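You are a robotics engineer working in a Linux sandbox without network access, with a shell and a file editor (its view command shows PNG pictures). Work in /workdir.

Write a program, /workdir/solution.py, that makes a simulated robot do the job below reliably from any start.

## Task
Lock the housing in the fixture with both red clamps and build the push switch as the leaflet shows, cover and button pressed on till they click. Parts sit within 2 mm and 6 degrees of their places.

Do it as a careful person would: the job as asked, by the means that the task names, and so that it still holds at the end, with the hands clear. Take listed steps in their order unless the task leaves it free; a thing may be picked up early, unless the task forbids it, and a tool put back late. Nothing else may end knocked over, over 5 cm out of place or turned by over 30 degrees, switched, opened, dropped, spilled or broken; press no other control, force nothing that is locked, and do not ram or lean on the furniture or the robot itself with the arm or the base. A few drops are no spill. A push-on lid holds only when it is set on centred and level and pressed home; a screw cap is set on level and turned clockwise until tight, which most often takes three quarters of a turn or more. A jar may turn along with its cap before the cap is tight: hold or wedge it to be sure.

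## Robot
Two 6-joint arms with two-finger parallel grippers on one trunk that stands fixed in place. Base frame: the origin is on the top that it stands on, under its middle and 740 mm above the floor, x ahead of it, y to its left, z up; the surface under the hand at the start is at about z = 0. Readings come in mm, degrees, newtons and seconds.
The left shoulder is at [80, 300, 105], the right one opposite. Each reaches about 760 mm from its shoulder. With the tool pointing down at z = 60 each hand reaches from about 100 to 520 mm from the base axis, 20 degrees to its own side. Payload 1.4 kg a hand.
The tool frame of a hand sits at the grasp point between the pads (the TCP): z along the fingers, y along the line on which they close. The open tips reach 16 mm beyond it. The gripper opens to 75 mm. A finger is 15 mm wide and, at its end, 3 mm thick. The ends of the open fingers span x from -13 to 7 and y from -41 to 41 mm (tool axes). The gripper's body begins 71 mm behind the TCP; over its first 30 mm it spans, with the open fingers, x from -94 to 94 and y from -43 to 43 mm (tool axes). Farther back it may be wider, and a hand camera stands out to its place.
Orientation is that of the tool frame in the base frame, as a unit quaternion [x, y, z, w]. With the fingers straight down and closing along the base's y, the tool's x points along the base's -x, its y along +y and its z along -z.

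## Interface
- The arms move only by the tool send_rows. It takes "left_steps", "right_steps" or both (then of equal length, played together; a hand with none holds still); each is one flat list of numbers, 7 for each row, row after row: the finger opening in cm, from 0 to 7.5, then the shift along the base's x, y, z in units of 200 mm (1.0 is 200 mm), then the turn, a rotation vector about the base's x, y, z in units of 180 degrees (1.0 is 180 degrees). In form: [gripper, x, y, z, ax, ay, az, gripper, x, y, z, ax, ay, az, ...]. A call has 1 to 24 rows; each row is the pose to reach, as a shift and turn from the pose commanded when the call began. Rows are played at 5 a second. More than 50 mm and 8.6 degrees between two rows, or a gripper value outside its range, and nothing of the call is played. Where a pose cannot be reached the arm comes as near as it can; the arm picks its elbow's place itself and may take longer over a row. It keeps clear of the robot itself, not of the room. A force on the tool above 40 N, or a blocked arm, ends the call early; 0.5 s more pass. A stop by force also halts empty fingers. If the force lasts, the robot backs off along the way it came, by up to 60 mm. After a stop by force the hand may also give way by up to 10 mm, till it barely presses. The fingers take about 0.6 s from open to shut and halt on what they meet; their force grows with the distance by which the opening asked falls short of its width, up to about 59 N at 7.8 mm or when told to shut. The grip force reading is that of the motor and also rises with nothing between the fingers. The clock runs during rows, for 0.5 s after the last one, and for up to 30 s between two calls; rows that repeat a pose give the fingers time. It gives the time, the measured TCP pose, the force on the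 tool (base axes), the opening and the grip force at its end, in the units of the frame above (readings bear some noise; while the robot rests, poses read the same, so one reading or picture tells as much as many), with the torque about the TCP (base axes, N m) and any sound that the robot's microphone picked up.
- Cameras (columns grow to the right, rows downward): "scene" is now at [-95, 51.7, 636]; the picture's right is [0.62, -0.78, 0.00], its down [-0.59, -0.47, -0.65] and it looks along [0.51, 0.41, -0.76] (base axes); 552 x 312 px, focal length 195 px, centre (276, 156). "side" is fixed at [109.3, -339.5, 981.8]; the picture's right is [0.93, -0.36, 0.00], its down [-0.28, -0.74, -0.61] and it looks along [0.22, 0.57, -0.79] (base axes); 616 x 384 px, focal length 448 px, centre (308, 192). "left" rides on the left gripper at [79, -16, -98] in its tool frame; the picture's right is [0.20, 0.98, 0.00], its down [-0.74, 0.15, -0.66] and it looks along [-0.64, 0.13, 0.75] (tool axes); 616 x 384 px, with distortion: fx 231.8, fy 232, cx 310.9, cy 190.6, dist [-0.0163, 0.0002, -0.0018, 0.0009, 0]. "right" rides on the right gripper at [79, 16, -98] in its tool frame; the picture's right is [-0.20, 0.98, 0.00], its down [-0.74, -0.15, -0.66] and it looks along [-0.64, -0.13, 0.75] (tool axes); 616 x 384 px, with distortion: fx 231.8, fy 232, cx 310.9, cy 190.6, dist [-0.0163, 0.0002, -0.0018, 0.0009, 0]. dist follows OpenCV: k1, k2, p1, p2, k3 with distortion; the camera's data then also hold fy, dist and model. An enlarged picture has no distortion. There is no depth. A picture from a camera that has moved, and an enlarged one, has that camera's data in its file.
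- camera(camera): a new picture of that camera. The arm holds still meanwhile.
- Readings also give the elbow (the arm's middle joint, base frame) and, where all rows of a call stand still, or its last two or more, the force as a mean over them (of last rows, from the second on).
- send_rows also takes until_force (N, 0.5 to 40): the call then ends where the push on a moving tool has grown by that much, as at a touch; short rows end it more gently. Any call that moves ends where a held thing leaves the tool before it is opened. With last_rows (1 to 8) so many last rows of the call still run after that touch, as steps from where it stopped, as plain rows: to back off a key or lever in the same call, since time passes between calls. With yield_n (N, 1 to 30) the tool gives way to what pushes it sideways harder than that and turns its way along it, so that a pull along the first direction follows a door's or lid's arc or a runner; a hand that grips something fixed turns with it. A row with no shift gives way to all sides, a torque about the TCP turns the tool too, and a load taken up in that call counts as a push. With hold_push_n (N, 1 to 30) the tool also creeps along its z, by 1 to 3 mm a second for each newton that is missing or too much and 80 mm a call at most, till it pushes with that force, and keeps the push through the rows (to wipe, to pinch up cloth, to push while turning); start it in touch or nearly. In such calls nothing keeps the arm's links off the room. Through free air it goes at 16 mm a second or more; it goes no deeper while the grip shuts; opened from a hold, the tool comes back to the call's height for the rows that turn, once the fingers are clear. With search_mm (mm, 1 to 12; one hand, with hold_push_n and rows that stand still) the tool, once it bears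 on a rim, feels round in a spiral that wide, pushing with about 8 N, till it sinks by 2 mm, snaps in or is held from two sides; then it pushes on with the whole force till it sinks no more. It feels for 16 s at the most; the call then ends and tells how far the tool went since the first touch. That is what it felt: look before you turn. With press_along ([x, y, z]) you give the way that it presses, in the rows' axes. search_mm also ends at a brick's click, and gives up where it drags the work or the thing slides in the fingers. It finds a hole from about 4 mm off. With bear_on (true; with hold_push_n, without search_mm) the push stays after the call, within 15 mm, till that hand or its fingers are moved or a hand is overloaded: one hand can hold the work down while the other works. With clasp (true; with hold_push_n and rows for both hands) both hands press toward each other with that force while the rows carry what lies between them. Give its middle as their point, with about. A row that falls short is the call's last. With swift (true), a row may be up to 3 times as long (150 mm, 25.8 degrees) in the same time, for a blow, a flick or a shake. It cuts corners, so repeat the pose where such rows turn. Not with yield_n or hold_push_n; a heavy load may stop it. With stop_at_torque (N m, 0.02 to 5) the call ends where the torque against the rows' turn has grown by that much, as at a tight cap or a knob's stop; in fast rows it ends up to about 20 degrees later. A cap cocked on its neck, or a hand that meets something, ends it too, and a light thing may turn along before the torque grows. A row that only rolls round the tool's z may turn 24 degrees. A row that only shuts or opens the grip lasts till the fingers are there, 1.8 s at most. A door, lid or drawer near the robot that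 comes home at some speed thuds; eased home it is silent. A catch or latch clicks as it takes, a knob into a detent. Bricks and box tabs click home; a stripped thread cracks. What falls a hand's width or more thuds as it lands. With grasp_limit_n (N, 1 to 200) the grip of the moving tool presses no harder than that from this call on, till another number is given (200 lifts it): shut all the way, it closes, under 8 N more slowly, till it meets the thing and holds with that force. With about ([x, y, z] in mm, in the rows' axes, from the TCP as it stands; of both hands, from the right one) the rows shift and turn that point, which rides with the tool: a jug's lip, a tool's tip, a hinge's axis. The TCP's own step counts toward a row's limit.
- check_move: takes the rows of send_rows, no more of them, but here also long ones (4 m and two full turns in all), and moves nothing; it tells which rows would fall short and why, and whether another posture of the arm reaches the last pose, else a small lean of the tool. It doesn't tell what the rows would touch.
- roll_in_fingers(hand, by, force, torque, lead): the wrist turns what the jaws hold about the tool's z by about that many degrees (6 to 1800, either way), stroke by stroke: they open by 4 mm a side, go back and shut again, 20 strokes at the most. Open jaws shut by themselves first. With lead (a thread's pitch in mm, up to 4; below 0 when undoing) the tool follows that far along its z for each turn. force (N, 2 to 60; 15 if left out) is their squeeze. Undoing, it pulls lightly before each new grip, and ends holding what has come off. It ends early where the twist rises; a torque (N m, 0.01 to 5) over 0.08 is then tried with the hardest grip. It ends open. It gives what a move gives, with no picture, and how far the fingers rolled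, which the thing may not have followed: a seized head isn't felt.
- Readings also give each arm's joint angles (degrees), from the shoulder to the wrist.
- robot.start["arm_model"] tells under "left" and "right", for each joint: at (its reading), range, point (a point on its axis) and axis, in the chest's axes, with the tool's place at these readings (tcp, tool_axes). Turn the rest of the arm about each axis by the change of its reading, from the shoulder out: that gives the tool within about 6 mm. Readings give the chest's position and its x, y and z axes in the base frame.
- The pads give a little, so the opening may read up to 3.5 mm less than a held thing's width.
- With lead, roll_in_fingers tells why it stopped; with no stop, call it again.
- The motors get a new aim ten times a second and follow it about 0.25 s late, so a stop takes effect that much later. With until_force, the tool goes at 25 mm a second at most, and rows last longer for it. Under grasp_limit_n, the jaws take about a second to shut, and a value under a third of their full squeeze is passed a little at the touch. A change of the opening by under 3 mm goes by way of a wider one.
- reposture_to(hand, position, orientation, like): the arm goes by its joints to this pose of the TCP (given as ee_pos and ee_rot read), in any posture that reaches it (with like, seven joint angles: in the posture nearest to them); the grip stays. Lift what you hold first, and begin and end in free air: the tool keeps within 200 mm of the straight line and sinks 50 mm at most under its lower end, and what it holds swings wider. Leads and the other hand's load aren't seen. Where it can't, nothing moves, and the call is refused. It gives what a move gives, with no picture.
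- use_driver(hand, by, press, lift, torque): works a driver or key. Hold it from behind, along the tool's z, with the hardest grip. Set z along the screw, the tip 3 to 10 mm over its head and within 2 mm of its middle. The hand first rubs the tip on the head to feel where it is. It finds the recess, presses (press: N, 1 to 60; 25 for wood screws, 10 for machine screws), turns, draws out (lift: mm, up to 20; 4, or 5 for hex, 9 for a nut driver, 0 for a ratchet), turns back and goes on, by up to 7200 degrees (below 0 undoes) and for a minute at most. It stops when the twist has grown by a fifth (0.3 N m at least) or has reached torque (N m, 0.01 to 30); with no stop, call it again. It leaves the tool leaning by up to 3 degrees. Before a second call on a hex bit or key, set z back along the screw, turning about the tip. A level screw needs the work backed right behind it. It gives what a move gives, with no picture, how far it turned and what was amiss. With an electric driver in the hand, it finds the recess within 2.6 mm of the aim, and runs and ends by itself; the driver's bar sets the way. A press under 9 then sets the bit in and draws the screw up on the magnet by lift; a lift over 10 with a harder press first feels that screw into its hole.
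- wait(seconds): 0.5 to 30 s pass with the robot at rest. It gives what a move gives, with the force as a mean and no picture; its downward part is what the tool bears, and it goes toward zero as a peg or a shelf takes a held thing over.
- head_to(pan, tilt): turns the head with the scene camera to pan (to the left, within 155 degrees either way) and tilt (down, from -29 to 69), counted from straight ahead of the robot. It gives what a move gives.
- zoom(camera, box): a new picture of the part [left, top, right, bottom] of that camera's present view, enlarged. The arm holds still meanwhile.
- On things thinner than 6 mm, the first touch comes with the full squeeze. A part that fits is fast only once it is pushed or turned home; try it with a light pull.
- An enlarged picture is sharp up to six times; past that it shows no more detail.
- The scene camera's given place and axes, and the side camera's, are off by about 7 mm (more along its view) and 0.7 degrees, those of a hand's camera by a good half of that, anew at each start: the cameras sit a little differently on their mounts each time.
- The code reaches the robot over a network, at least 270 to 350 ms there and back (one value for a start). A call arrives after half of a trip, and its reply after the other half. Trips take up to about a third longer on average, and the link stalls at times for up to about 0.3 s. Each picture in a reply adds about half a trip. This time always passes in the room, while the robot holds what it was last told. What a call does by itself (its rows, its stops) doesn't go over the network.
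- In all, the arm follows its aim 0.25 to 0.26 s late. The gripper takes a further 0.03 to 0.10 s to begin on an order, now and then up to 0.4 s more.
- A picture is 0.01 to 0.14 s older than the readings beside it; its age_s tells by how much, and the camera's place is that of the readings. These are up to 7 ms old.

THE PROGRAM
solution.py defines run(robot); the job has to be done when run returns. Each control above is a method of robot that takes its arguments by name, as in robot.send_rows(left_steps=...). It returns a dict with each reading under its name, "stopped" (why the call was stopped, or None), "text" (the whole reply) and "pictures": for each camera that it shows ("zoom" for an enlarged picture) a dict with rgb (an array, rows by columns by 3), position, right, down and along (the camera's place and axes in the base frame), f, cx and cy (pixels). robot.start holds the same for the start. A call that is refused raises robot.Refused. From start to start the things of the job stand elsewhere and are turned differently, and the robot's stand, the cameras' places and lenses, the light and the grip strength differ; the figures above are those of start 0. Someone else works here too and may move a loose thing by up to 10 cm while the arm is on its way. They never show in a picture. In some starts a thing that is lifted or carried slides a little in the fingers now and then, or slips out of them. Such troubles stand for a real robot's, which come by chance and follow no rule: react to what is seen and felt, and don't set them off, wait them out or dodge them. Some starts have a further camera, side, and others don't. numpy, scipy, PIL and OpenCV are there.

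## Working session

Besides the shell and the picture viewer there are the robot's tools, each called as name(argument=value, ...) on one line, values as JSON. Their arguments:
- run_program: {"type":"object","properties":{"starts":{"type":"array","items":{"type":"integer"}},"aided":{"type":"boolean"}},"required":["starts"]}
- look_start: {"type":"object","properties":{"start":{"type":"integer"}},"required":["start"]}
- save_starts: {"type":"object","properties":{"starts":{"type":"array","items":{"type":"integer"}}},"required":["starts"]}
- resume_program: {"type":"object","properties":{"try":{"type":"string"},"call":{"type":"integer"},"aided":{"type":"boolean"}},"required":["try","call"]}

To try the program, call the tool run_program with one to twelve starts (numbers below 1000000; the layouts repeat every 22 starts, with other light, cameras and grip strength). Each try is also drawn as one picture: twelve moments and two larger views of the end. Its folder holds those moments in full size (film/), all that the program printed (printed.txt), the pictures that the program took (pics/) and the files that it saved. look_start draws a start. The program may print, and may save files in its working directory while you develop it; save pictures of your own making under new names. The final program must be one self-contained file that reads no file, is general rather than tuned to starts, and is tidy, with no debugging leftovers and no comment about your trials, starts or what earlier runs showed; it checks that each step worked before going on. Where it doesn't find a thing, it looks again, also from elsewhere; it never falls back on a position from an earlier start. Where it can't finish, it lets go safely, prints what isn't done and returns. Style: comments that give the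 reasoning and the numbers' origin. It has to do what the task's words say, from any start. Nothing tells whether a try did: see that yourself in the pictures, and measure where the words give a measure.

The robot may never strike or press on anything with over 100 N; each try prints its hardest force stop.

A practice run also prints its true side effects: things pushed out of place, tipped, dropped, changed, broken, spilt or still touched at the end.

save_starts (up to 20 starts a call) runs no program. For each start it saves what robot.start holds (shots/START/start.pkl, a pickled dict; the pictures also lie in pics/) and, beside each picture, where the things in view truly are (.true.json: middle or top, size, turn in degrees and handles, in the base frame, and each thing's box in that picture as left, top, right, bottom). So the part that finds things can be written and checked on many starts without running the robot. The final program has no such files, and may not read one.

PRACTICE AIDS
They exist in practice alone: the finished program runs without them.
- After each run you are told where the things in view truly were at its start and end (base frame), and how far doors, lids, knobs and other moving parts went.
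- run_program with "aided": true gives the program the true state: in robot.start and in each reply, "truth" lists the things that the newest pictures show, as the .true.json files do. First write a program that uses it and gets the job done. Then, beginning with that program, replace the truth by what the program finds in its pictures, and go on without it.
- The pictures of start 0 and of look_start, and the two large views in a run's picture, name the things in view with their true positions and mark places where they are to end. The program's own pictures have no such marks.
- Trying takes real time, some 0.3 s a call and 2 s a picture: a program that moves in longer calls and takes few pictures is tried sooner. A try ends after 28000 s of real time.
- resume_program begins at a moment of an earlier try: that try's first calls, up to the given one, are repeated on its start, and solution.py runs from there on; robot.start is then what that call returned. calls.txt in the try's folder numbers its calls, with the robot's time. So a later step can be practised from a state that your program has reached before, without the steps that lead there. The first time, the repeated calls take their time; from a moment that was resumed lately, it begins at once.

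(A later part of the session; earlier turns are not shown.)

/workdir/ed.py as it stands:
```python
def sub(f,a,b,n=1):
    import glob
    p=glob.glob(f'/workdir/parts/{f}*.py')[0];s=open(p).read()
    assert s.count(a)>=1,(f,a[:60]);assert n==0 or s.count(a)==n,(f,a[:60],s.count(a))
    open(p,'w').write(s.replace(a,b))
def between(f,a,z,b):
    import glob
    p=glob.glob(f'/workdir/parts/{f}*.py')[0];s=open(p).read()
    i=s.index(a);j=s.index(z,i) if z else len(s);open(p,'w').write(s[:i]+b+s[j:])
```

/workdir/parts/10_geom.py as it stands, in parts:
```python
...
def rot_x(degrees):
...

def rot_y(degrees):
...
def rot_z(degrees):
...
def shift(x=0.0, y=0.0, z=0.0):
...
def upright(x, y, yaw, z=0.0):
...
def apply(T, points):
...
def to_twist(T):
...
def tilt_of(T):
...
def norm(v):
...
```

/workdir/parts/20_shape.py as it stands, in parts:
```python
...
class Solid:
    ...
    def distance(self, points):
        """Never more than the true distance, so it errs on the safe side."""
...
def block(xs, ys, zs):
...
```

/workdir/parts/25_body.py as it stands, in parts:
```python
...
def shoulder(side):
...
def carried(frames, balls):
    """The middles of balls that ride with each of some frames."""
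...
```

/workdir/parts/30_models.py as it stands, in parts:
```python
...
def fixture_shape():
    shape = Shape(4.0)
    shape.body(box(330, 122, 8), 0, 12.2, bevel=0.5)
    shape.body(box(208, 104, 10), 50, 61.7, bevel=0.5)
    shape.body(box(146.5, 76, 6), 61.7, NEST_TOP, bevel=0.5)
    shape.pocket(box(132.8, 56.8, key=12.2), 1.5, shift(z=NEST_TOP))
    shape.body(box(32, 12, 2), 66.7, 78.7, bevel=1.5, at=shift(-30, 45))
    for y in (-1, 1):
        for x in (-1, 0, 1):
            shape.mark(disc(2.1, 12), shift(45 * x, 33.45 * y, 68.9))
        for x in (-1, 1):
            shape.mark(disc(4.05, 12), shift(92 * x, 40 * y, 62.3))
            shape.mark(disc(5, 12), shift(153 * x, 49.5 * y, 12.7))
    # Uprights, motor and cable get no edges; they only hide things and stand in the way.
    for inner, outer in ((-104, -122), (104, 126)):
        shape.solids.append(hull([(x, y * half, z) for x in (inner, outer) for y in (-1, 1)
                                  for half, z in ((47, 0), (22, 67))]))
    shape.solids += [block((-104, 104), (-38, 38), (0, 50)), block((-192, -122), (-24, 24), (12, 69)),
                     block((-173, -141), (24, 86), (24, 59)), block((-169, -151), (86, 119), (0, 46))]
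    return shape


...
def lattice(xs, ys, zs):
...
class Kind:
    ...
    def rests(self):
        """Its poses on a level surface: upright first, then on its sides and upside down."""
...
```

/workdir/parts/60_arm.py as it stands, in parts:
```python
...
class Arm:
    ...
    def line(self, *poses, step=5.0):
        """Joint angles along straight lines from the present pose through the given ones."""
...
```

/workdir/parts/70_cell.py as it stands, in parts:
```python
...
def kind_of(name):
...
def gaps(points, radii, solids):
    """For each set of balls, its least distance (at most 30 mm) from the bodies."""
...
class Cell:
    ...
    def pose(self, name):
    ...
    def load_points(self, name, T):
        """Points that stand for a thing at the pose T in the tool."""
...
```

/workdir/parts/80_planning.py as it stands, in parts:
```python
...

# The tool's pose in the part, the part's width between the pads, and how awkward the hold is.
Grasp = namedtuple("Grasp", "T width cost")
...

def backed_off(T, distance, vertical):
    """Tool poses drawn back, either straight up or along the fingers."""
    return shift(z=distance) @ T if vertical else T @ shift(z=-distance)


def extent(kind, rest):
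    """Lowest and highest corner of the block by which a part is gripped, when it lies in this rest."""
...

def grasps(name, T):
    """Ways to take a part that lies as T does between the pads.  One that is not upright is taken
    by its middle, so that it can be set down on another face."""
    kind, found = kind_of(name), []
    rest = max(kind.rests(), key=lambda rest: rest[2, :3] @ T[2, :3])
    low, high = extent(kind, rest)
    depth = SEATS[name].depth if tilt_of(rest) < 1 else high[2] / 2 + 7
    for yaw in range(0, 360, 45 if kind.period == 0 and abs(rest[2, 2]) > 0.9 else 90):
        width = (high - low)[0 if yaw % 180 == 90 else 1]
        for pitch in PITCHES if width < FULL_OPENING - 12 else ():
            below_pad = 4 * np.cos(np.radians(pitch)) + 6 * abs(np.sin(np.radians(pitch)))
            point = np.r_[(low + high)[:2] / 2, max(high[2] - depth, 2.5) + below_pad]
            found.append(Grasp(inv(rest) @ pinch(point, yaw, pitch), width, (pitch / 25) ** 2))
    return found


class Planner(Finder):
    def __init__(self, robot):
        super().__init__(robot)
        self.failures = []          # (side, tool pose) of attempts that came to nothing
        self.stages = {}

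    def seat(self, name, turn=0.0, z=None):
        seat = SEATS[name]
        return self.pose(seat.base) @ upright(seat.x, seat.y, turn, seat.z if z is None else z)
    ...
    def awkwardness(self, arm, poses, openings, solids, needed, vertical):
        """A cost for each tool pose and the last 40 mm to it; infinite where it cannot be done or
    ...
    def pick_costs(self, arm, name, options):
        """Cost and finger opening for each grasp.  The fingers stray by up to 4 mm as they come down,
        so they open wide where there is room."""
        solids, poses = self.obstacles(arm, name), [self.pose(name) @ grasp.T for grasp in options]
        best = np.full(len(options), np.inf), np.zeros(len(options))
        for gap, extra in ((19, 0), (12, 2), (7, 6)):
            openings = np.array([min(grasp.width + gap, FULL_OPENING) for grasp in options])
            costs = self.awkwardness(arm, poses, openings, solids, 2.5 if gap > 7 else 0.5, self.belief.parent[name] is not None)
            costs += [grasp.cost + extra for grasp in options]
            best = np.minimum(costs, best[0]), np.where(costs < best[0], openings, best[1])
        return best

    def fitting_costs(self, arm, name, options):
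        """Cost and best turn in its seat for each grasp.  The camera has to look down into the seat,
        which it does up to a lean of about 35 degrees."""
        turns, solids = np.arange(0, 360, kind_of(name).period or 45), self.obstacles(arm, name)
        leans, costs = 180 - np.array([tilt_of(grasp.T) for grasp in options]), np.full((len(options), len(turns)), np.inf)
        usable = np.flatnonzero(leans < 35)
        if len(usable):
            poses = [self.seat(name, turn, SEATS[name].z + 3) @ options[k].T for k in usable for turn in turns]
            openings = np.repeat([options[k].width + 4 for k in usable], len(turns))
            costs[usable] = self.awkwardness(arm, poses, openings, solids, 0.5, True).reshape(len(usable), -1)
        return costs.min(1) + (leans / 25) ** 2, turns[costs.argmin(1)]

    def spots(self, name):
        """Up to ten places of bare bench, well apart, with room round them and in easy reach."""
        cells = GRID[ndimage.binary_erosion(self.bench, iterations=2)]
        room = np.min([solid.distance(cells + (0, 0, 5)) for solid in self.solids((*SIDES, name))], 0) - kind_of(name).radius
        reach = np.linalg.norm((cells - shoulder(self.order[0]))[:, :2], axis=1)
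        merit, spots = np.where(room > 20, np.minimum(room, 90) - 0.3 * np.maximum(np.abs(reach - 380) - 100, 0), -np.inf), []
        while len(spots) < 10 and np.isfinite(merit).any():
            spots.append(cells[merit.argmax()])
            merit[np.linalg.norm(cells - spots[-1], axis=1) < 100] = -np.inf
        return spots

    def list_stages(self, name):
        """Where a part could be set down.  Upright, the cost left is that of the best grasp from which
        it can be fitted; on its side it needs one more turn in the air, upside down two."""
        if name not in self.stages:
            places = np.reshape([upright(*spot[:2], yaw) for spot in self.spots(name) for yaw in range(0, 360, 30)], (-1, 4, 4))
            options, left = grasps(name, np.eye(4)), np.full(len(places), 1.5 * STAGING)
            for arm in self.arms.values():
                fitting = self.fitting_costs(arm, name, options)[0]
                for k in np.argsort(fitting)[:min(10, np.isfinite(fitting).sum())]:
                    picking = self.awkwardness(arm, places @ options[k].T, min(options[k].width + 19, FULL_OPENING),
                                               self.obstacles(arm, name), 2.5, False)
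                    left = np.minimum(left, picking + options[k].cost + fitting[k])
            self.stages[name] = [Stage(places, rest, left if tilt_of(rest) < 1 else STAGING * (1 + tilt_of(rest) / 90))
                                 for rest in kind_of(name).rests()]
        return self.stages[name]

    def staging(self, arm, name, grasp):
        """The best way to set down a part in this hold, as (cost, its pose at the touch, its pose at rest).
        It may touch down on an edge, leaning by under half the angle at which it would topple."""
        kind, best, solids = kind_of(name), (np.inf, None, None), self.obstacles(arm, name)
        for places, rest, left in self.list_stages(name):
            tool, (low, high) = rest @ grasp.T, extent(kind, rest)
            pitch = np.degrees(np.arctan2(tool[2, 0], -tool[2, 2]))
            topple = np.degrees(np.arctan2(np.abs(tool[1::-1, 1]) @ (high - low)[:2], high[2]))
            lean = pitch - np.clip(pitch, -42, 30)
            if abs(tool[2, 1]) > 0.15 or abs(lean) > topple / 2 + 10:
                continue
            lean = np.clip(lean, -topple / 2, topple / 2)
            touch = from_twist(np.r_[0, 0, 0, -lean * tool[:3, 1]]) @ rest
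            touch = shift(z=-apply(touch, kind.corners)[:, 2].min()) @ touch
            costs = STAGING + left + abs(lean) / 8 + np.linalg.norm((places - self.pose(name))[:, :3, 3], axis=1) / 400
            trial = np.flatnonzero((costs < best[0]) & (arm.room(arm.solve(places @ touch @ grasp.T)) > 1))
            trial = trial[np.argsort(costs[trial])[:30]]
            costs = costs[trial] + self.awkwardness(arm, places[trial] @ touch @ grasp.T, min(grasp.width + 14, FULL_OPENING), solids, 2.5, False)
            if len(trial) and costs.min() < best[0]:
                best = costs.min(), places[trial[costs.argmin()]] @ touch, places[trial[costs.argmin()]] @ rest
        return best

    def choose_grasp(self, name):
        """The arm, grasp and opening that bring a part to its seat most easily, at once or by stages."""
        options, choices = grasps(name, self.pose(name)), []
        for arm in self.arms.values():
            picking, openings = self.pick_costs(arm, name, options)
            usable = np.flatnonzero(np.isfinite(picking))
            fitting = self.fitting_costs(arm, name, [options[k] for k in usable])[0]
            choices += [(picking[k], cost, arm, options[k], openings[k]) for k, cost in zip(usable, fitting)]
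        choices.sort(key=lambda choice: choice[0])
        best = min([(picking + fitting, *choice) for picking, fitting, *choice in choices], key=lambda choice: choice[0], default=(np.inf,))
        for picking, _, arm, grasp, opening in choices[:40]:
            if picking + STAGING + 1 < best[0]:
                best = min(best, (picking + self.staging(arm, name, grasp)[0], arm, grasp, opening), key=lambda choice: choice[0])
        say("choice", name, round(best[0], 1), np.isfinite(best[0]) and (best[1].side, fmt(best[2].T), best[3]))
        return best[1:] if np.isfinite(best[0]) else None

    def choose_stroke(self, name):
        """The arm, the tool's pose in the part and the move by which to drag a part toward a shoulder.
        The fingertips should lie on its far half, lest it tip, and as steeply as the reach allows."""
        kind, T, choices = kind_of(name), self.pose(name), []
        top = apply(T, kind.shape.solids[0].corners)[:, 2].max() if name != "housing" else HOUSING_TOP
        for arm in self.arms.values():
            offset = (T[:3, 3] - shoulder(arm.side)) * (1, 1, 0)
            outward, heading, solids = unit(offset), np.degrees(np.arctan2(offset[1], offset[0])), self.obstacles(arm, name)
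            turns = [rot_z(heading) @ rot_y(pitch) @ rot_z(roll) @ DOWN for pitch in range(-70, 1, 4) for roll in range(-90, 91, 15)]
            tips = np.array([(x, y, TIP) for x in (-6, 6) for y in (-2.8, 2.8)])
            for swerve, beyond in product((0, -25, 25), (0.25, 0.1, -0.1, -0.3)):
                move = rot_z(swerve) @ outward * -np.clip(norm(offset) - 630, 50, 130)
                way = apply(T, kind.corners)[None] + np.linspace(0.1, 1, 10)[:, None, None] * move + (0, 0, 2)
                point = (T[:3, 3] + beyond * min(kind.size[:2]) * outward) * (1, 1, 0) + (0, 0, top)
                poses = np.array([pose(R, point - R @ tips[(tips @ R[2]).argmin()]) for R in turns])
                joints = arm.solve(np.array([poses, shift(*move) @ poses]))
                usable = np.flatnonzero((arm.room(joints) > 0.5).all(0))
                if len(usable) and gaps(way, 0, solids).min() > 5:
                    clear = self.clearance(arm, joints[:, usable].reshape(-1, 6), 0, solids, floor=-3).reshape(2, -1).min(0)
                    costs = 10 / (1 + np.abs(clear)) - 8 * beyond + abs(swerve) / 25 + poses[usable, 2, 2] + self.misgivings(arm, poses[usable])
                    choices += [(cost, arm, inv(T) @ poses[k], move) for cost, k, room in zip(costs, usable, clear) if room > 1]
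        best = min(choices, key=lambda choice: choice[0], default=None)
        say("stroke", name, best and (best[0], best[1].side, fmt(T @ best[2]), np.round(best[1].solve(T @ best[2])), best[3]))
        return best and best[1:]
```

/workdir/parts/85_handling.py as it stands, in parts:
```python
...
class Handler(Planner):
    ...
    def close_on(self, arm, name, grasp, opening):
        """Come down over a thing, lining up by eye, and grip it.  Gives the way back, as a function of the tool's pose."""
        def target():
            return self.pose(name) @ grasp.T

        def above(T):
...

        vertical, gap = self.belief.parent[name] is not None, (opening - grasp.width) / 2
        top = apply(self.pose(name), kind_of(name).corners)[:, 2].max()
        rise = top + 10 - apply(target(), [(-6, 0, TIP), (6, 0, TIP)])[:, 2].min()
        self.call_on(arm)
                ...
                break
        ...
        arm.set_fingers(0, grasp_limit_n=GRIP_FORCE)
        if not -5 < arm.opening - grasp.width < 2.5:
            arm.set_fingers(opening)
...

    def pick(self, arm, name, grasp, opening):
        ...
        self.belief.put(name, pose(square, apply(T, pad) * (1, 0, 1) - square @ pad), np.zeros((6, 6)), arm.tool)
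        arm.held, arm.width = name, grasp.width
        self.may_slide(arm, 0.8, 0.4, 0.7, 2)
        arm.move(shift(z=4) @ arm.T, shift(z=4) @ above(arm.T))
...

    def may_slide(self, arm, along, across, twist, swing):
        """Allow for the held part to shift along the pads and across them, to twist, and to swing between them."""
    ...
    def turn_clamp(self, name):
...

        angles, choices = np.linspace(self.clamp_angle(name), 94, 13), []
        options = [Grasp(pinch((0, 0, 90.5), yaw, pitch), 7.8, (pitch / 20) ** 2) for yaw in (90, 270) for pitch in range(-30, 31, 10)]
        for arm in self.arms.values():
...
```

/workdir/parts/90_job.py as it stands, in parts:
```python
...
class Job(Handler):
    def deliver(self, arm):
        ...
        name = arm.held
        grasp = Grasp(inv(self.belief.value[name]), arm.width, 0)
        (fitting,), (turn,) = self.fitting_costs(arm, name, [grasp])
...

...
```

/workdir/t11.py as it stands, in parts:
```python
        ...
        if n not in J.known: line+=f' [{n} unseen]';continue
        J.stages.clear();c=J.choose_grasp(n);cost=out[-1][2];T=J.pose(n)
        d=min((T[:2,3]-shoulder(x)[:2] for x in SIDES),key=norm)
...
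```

```bash
cd /workdir; python3 - <<'EOF'
from ed import *
sub('30',"""block((-192, -122), (-24, 24), (12, 69)),
                     block((-173, -141), (24, 86), (24, 59)), block((-169, -151), (86, 119), (0, 46))]""","""block((-182, -122), (-21, 21), (18, 61)),
                     block((-172, -143), (21, 84), (24, 56)), block((-166, -150), (84, 119), (0, 46))]""")
between('80','# The tool\'s pose in the part, the part','def backed_off','''# Further handles of upright parts, as (x, y, height of the top, turn of the closing line, width):
# the walls between the housing's pockets and the contact unit's plunger.
HANDLES = {"housing": [(x, -7, HOUSING_TOP, yaw, 9.2) for x in (-18, 18) for yaw in (90, 270)],
           "contact unit": [(0, 0, 39, yaw, 7.0) for yaw in range(0, 360, 30)]}
# Where no square grasp will do, the fingers may close askew, by these (turn, slope); the part gives way.
SKEWS = list(product((0, -12, 12, -24, 24), repeat=2))

# T is the tool's pose in the part once it is held, and width the part's between the pads; as the fingers
# begin to shut, these are the approach and the span.  The cost tells how awkward the hold is.
Grasp = namedtuple("Grasp", "T width cost approach span", defaults=[0, None, None])
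# A pose on the bench, and the cost that is left from there.
Stage = namedtuple("Stage", "place rest cost")


def pinch(point, yaw, pitch, slope=0):
    """The tool with its pads at a point, closing along y turned by the yaw, leaning about that line."""
    R = rot_z(yaw) @ rot_x(slope) @ rot_y(pitch) @ DOWN
    return pose(R, point - R @ PAD)


''')
between('80','def grasps(','class Planner','''def grasps(name, T, skews=SKEWS[:1]):
    """Ways to take a part that lies as T does between the pads.  One that is not upright is taken
    by its middle, so that it can be set down on another face.  A long one may be taken near an end."""
    kind, holds, found = kind_of(name), [], []
    rest = max(kind.rests(), key=lambda rest: rest[2, :3] @ T[2, :3])
    low, high = extent(kind, rest)
    for yaw in range(0, 360, 30 if kind.period == 0 and abs(rest[2, 2]) > 0.9 else 90):
        length, width = (high - low)[[1, 0] if yaw % 180 == 90 else [0, 1]]
        for along in (0, -36, 36) if length > 100 else (0,):
            x, y, _ = (low + high) / 2 + along * rot_z(yaw)[:, 0]
            depth = SEATS[name].depth if tilt_of(rest) < 1 else high[2] / 2 + 7
            holds.append((x, y, high[2] - depth, yaw, width, abs(along) / 18))
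    if tilt_of(rest) < 1:
        holds += [(x, y, top - 9, yaw, width, 2) for x, y, top, yaw, width in HANDLES.get(name, ())]
    for (x, y, lowest, yaw, width, cost), pitch, (turn, slope) in product(holds, PITCHES, skews):
        skew = np.radians(np.hypot(turn, slope))
        span = width / np.cos(skew) + 24 * np.tan(skew)         # the part faces up to 24 mm of each finger
        if span < FULL_OPENING - 8:
            # The lowest corner of the fingertips is at the given height; on a slope, that of the upper one.
            below_pad = 4 * np.cos(np.radians(pitch)) + 6 * abs(np.sin(np.radians(pitch)))
            point = np.array([x, y, max(lowest - width / 2 * np.tan(np.radians(abs(slope))), 2.5) + below_pad])
            found.append(Grasp(inv(rest) @ pinch(point, yaw, pitch), width, cost + (pitch / 25) ** 2 + (turn / 12) ** 2 + (slope / 9) ** 2,
                               inv(rest) @ pinch(point, yaw + turn, pitch, slope), span))
    return found


''')
sub('80','''[self.pose(name) @ grasp.T for grasp in options]
        best = np.full(len(options), np.inf), np.zeros(len(options))
        for gap, extra in ((19, 0), (12, 2), (7, 6)):
            openings = np.array([min(grasp.width + gap, FULL_OPENING) for grasp in options])
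            costs = self.awkwardness(arm, poses, openings, solids, 2.5 if gap > 7 else 0.5, self.belief.parent[name] is not None)
            costs += [grasp.cost + extra for grasp in options]''','''self.pose(name) @ [grasp.approach for grasp in options]
        best, spans = (np.full(len(options), np.inf), np.zeros(len(options))), np.array([grasp.span for grasp in options])
        for gap in (19, 12, 7):
            openings = np.minimum(2 * np.ceil((spans + gap) / 2), FULL_OPENING)
            costs = self.awkwardness(arm, poses, openings, solids, 2.5 if gap > 7 else 0.5, self.belief.parent[name] is not None)
            costs += np.array([grasp.cost for grasp in options]) + np.square(np.maximum(19 - (openings - spans), 0) / 4.5)''')
sub('80','''        return costs.min(1) + (leans / 25) ** 2, turns[costs.argmin(1)]''','''        off_middle = np.array([norm(apply(grasp.T, PAD)[:2]) for grasp in options])      # it would tilt under the push
        return costs.min(1) + (leans / 25) ** 2 + (off_middle / 12) ** 2, turns[costs.argmin(1)]''')
between('80','    def spots(','    def list_stages','''    def free_places(self, name):
        """Level poses on bare bench where a part has room: at up to 20 spots, well apart, by preference
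        roomy, in easy reach and near to where it is."""
        kind, solids = kind_of(name), self.solids((*SIDES, name))
        cells = GRID[ndimage.binary_erosion(ndimage.binary_closing(self.bench, iterations=2), iterations=2)]
        room = np.min([solid.distance(cells + (0, 0, 5)) for solid in solids], 0) - min(kind.size) / 2
        reach, away = (np.linalg.norm((cells - point)[:, :2], axis=1) for point in (shoulder(self.order[0]), self.pose(name)[:3, 3]))
        merit, spots = np.where(room > 25, np.minimum(room, 90) - 0.3 * np.maximum(np.abs(reach - 380) - 100, 0) - 0.15 * away, -np.inf), []
        while len(spots) < 20 and np.isfinite(merit).any():
            spots.append(cells[merit.argmax()])
            merit[np.linalg.norm(cells - spots[-1], axis=1) < 75] = -np.inf
        places = np.reshape([upright(*spot[:2], yaw) for spot in spots for yaw in range(0, 360, 30)], (-1, 4, 4))
        return places[gaps(carried(places, self.load_points(name, shift(z=2))), 0, solids) > 15]

''')
sub('80','''            places = np.reshape([upright(*spot[:2], yaw) for spot in self.spots(name) for yaw in range(0, 360, 30)], (-1, 4, 4))
''','''            places = self.free_places(name)
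''')
sub('80','abs(tool[2, 1]) > 0.15','abs(tool[2, 1]) > 0.45')
between('80','    def choose_grasp','    def choose_stroke','''    def choose_grasp(self, name):
        """The arm, grasp and opening that bring a part to its seat most easily, at once or by stages."""
        best = (np.inf,)
        for skews, enough in ((SKEWS[:1], 2 * STAGING), (SKEWS[1:], np.inf)):
            options, choices = grasps(name, self.pose(name), skews), []
            for arm in self.arms.values():
                picking, openings = self.pick_costs(arm, name, options)
                usable = np.argsort(picking)[:min(np.isfinite(picking).sum(), 60)]
                fitting = self.fitting_costs(arm, name, [options[k] for k in usable])[0]
                choices += [(picking[k], cost, arm, options[k], openings[k]) for k, cost in zip(usable, fitting)]
            best = min([best] + [(picking + fitting, *choice) for picking, fitting, *choice in choices], key=lambda choice: choice[0])
            for picking, _, arm, grasp, opening in sorted(choices, key=lambda choice: choice[0])[:30]:
                if picking + STAGING + 2 < best[0]:
                    best = min(best, (picking + self.staging(arm, name, grasp)[0], arm, grasp, opening), key=lambda choice: choice[0])
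            if best[0] < enough:
                break
        say("choice", name, round(best[0], 1), np.isfinite(best[0]) and (best[1].side, fmt(best[2].T), fmt(inv(best[2].T) @ best[2].approach), best[3]))
        return best[1:] if np.isfinite(best[0]) else None

''')
sub('85',"return self.pose(name) @ grasp.T\n","return self.pose(name) @ grasp.approach\n")
sub('85',"(opening - grasp.width) / 2","(opening - grasp.span) / 2")
sub('85',"apply(target(), [(-6, 0, TIP), (6, 0, TIP)])","apply(target(), lattice((-6, 6), (-opening / 2, opening / 2), [TIP]))")
sub('85',"if not -5 < arm.opening - grasp.width < 2.5:","if not max(grasp.width - 5, 2) < arm.opening < grasp.span + 2.5:")
sub('85','''        arm.held, arm.width = name, grasp.width
        self.may_slide(arm, 0.8, 0.4, 0.7, 2)''','''        arm.held, arm.width = name, max(grasp.width, arm.opening)
        skew = norm(to_twist(inv(grasp.T) @ grasp.approach)[3:])
        self.may_slide(arm, 0.8 + skew / 8, 0.4 + skew / 20, 0.7 + skew / 2, 2 + skew / 4)
        say("closed", arm.opening, grasp.width, grasp.span)''')
sub('85','''[Grasp(pinch((0, 0, 90.5), yaw, pitch), 7.8, (pitch / 20) ** 2) for yaw in (90, 270) for pitch in range(-30, 31, 10)]''','''[Grasp(T, 7.8, (pitch / 20) ** 2, T, 7.8) for yaw in (90, 270) for pitch in range(-30, 31, 10) for T in [pinch((0, 0, 90.5), yaw, pitch)]]''')
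sub('90',"arm.width, 0)","arm.width)")
EOF
sed -i 's/c=J.choose_grasp(n);/t=time.time();c=J.choose_grasp(n);t=time.time()-t;/; s/if cost>6: line+=f. {n\[:9\]} {cost} /if cost>9: line+=f'"'"' {n[:9]} {cost} {t:.0f}s s{c and round(c[1].span-c[1].width)} /' t11.py
(python3 t11.py $(seq 0 10) > v/o1.txt 2>&1 & python3 t11.py $(seq 11 21) > v/o2.txt 2>&1; wait); cat v/o1.txt v/o2.txt
```

```text
0: first cor 11.6 5s s0 r396 y19 l; lamp 15.3 5s s0 r624 y18 l;
1: green ter 10.6 5s s0 r96 y-32 l; second co 9.8 6s s0 r161 y65 l;
2: housing 14.6 3s s0 r611 y-50 l;
3: contact u 17.3 6s s0 r683 y84 l;
4:
5: orange te 15.2 2s s0 r644 y15 l; second co 12.6 6s s0 r191 y81 l;
6: [orange terminal unseen] green ter 13.1 4s s0 r274 y49 r;
7: housing 15.2 2s s0 r645 y-78 l; orange te 11.4 2s s0 r581 y-81 l;
8: contact u inf 24s sNone r89 y81 ; first cor 12.7 6s s0 r301 y70 l; second co 11.6 4s s0 r393 y-78 l;
9: second co 10.4 5s s0 r339 y-78 l;
10: housing 12.6 3s s0 r522 y77 l; contact u 15.0 3s s0 r627 y77 l; orange te inf 0s sNone r759 y3 ; cover 9.7 6s s6 r154 y-30 l;
11: orange te 16.4 3s s6 r655 y-40 l;
12: orange te 15.2 2s s0 r652 y85 l;
13: orange te 13.0 3s s0 r589 y41 l;
14: contact u 15.7 5s s0 r542 y74 l; orange te 15.2 3s s0 r614 y38 l; lamp 15.5 4s s0 r679 y83 l;
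15: contact u 13.5 3s s0 r592 y12 l;
16: orange te 10.9 3s s0 r498 y-5 l; green ter 14.2 1s s0 r386 y-69 r; first cor 9.8 5s s0 r171 y-79 l; second co 11.0 7s s0 r224 y77 l;
17: housing 19.5 4s s5 r675 y-40 l; orange te 12.2 3s s0 r569 y-67 l;
18: second co 16.6 4s s6 r674 y61 r; lamp 11.7 9s s0 r148 y55 r; cover inf 0s sNone r715 y48 ;
19: housing 11.4 4s s0 r543 y-20 l; orange te 15.4 2s s0 r672 y-12 l; second co 9.9 5s s0 r153 y-81 l;
20: housing inf 1s sNone r745 y67 ; contact u 14.3 3s s0 r604 y-2 l; orange te 13.0 2s s0 r600 y42 l; first cor 10.4 3s s0 r395 y-16 l;
21: cover inf 0s sNone r615 y69 ;
```

```bash
cd /workdir && ls && wc -l parts/* && cat build.py harness.py head.txt
```

```text
KEEP
__pycache__
ba.py
ba2.py
ba3.py
build.py
cal0.py
cal1.py
cal2.py
dims.py
dimsfinger.py
dimsfix.py
ed.py
fr.py
fr2.py
harness.py
head.txt
layouts.json
lib.py
mktruth.py
mont.py
parts
parts_bak_ctx4
pics
runs
shots
solution.py
src
start0
stiff.py
t1.py
t10.py
t11.py
t12.py
t13.py
t2.py
t3.py
t4.py
t5.py
t6.py
t7.py
t8.py
t9.py
tab.py
tr.sh
v
   102 parts/10_geom.py
   157 parts/20_shape.py
   149 parts/25_body.py
   165 parts/30_models.py
   123 parts/40_fit.py
   113 parts/45_search.py
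   116 parts/50_belief.py
   201 parts/60_arm.py
   228 parts/70_cell.py
   251 parts/75_finding.py
   236 parts/80_planning.py
   300 parts/85_handling.py
    98 parts/90_job.py
  2239 total
# build.py final|dev [cp path]  -> solution.py
import sys,glob,re,ast
def final():
    src=open('/workdir/head.txt').read()
    for f in sorted(glob.glob('/workdir/parts/*.py')):
        t=open(f).read().strip('\n')
        t='\n'.join(l for l in t.split('\n') if not re.match(r'\s*say\(',l))
        src+=('' if src.endswith('"""\n') else '\n\n')+t+'\n'
    ast.parse(src);return src
if sys.argv[1]=='final': s=final()
else: s="import sys;sys.path.insert(0,'/workdir')\nfrom harness import *\ndef run(robot): devrun(robot%s)\n"%(','+repr(glob.glob(sys.argv[2])[0]) if len(sys.argv)>2 else '')
open(sys.argv[3] if len(sys.argv)>3 else '/workdir/solution.py','w').write(s)
# dev only: tracing wrappers round the final-style parts
from lib import *
import lib,os,traceback
class Wrap:
    def __init__(s,robot):
        s._r=robot;s.start=robot.start;s.Refused=robot.Refused;s.n=0;s.last=robot.start;s.truth={};s.clock=0;s.note(robot.start)
    def note(s,r):
        s.clock=r.get('clock',s.clock)
        if r.get('truth'): s.truth=r['truth']
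    def __getattr__(s,n):
        if n.startswith('_'): raise AttributeError(n)
        def call(**kw):
            r=getattr(s._r,n)(**kw);s.n+=1;s.note(r)
            if 'clock' in r:
                s.last=r
                odd=[l for l in r['text'].splitlines() if not l.startswith(('clock','left_','right_','chest','head pan','left joints allow','right joints allow'))]
                odd=[l for l in odd if not l.startswith("stops so far")]
                if odd or r["stopped"]: say('  TEXT',n,r['stopped'],' | '.join(odd)[:300])
            return r
        return call
    def __getstate__(s): return {k:v for k,v in s.__dict__.items() if k not in('_r','Refused','last')}
    def __setstate__(s,d): s.__dict__.update(d)
W=[None];T0=time.time();TRACE=[]
def say(*a):
    if not TRACE: TRACE.append(open('trace.txt','w'))
    print(f'[{W[0].n:3d}]',*a,file=TRACE[0],flush=True)
def wrap_robot(robot):
    TRACE.clear();W[0]=Wrap(robot);return W[0]
def fmt(T): return '(%.1f %.1f %.1f | %.1f %.1f %.1f)'%tuple(to_twist(T))
_fit=Cell.fit
def fit(self,view,name,expected=None):
    t=time.time();E=self.pose(name) if expected is None else expected;d=self.belief.doubt(view.camera,name)
    f=_fit(self,view,name,expected)
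    say(f'   fit {name} sup {f.support:.2f} mer {f.merit:.2f} L{f.length:.0f} f{view.f:.0f} off',fmt(inv(E)@f.T),'sig %.1f %.1f'%(np.sqrt(np.trace(d[:3,:3])),np.sqrt(np.trace(d[3:,3:]))),f'{time.time()-t:.1f}s')
    os.makedirs('fits',exist_ok=True);o=self.occluders(view,[name])
    if max(view.size)<1000:
        view.im=draw(view,kind_of(name).shape,f.T,o,im=getattr(view,'im',None));cv2.imwrite(f'fits/{W[0].n:03d}.jpg',view.im,[1,85])
    pickle.dump(dict(rgb=cv2.imencode('.png',view.rgb)[1],f=view.f,centre=view.centre,T=view.T,E=E,fit=f.T,doubt=d,others=[x for x in o if norm(x.middle-E[:3,3])<250],name=name),open(f'fits/{W[0].n:03d}_{name.split()[0]}.pkl','wb')) if os.path.exists('/workdir/KEEP') else None
    return f
Cell.fit=fit
_settle=Arm.settle
def settle(self,T,*a,**k):
    n=W[0].n;e0=fmt(inv(self.T)@T);r=_settle(self,T,*a,**k);say(f'   settle {e0} -> {fmt(inv(self.T)@T)} in {W[0].n-n}');return r
Arm.settle=settle
_travel=Cell.travel
def travel(self,arm,goal):
    t=time.time();r=_travel(self,arm,goal);say(f'   travel {arm.side} {np.round(goal)} err {np.round(arm.joints-goal,1)} {time.time()-t:.1f}s');return r
def checkpoint(obj,label):
    pickle.dump(obj,open(f'cp_{label}.pkl','wb'));say('CHECKPOINT',label,'call',W[0].n)
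def restore(robot,path):
    obj=pickle.load(open(path,'rb'));w=obj.robot;w._r=robot;w.Refused=robot.Refused;w.last=robot.start;W[0]=w;TRACE.clear();return obj
lib.say=say;lib.fmt=fmt
KEY={'contact unit':'contact','orange terminal':'orange','green terminal':'green','first cord grip':'cord','second cord grip':'cord'}
def seed(cell,S):
    B=cell.belief;rng=np.random.default_rng(0)
    for name in ['fixture','leaflet',*PARTS]:
        T=truepose(S,KEY.get(name,name))[name.startswith('second')]
        T=shift(*rng.normal(0,3,2))@T;B.put(name,T,level_spread(T,5,.3,.1,2));cell.known.add(name)
    for name,end in CLAMPS.items(): B.put(name,clamp_pose(end,0),spread(.3,.3,.3,.1,.1,2),'fixture');cell.known.add(name)
def fetch(cell,arm,name):
    B=cell.belief
    V=cell.viewpoints(arm,cell.pose(name)[:3,3],190,but=(name,));cell.travel(arm,V[0]);say(name,cell.look(arm,name),fmt(cell.pose(name)))
    G=grasps(kind_of(name),np.eye(4),SEATS[name].depth,(-30,-20,-10,0,10,20,30))
    p,op=cell.pick_costs(arm,name,cell.pose(name),G);f,turn=cell.fitting_costs(arm,name,G);k=np.argmin(p+f)
    say('grasp',k,fmt(G[k].T),op[k],turn[k],(p+f)[k])
    if not np.isfinite((p+f)[k]): return None
    cell.pick(arm,name,G[k],op[k]);say('held',arm.opening,fmt(inv(B.value[name])))
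    return turn[k]

_advance=Job.advance
def advance(self,name):
    pickle.dump(self,open(f'cp_{W[0].n:03d}.pkl','wb'));say('ADVANCE',name,'clock',W[0].clock)
    return _advance(self,name)
Job.advance=advance
_find=Finder.find
def find(self,name):
    say('FIND',name);r=_find(self,name);say('FOUND',name,fmt(self.pose(name)));return r
Finder.find=find
_route=Cell.route
def route(self,arm,goal):
    t=time.time();r=_route(self,arm,goal);say(f'   route {arm.side} {np.round(goal)} {None if r is None else len(r)} {time.time()-t:.1f}s');return r
Cell.route=route
def devrun(robot,path=None):
    job=restore(robot,path) if path else Job(wrap_robot(robot))
    try:
        job.build();job.finish()
    except Exception: say(traceback.format_exc());print(traceback.format_exc()[-600:])
    say('END clock',W[0].clock)
def seeded(robot):
    S=int(os.getcwd().split('start')[-1].split('_')[0])%22;J=Job(wrap_robot(robot))
    for name in ['fixture','leaflet',*PARTS]:
        P=truepose(S,KEY.get(name,name))
        if len(P)>name.startswith('second'): T=P[name.startswith('second')];J.belief.put(name,T,level_spread(T,3,.3,.1,2));J.known.add(name)
    for name,end in CLAMPS.items(): J.belief.put(name,clamp_pose(end,0),spread(.3,.3,.3,.1,.1,2),'fixture');J.known.add(name)
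    J.order.sort(key=lambda side: norm(J.pose('fixture')[:3,3]-shoulder(side)))
    J.bench=J.in_range(GRID)&(GRID[...,0]>120)&(np.linalg.norm(GRID-J.pose('fixture')[:3,3],axis=2)<330)
    return J,S
"""Clamp the housing in the fixture and build the push switch on it."""
```

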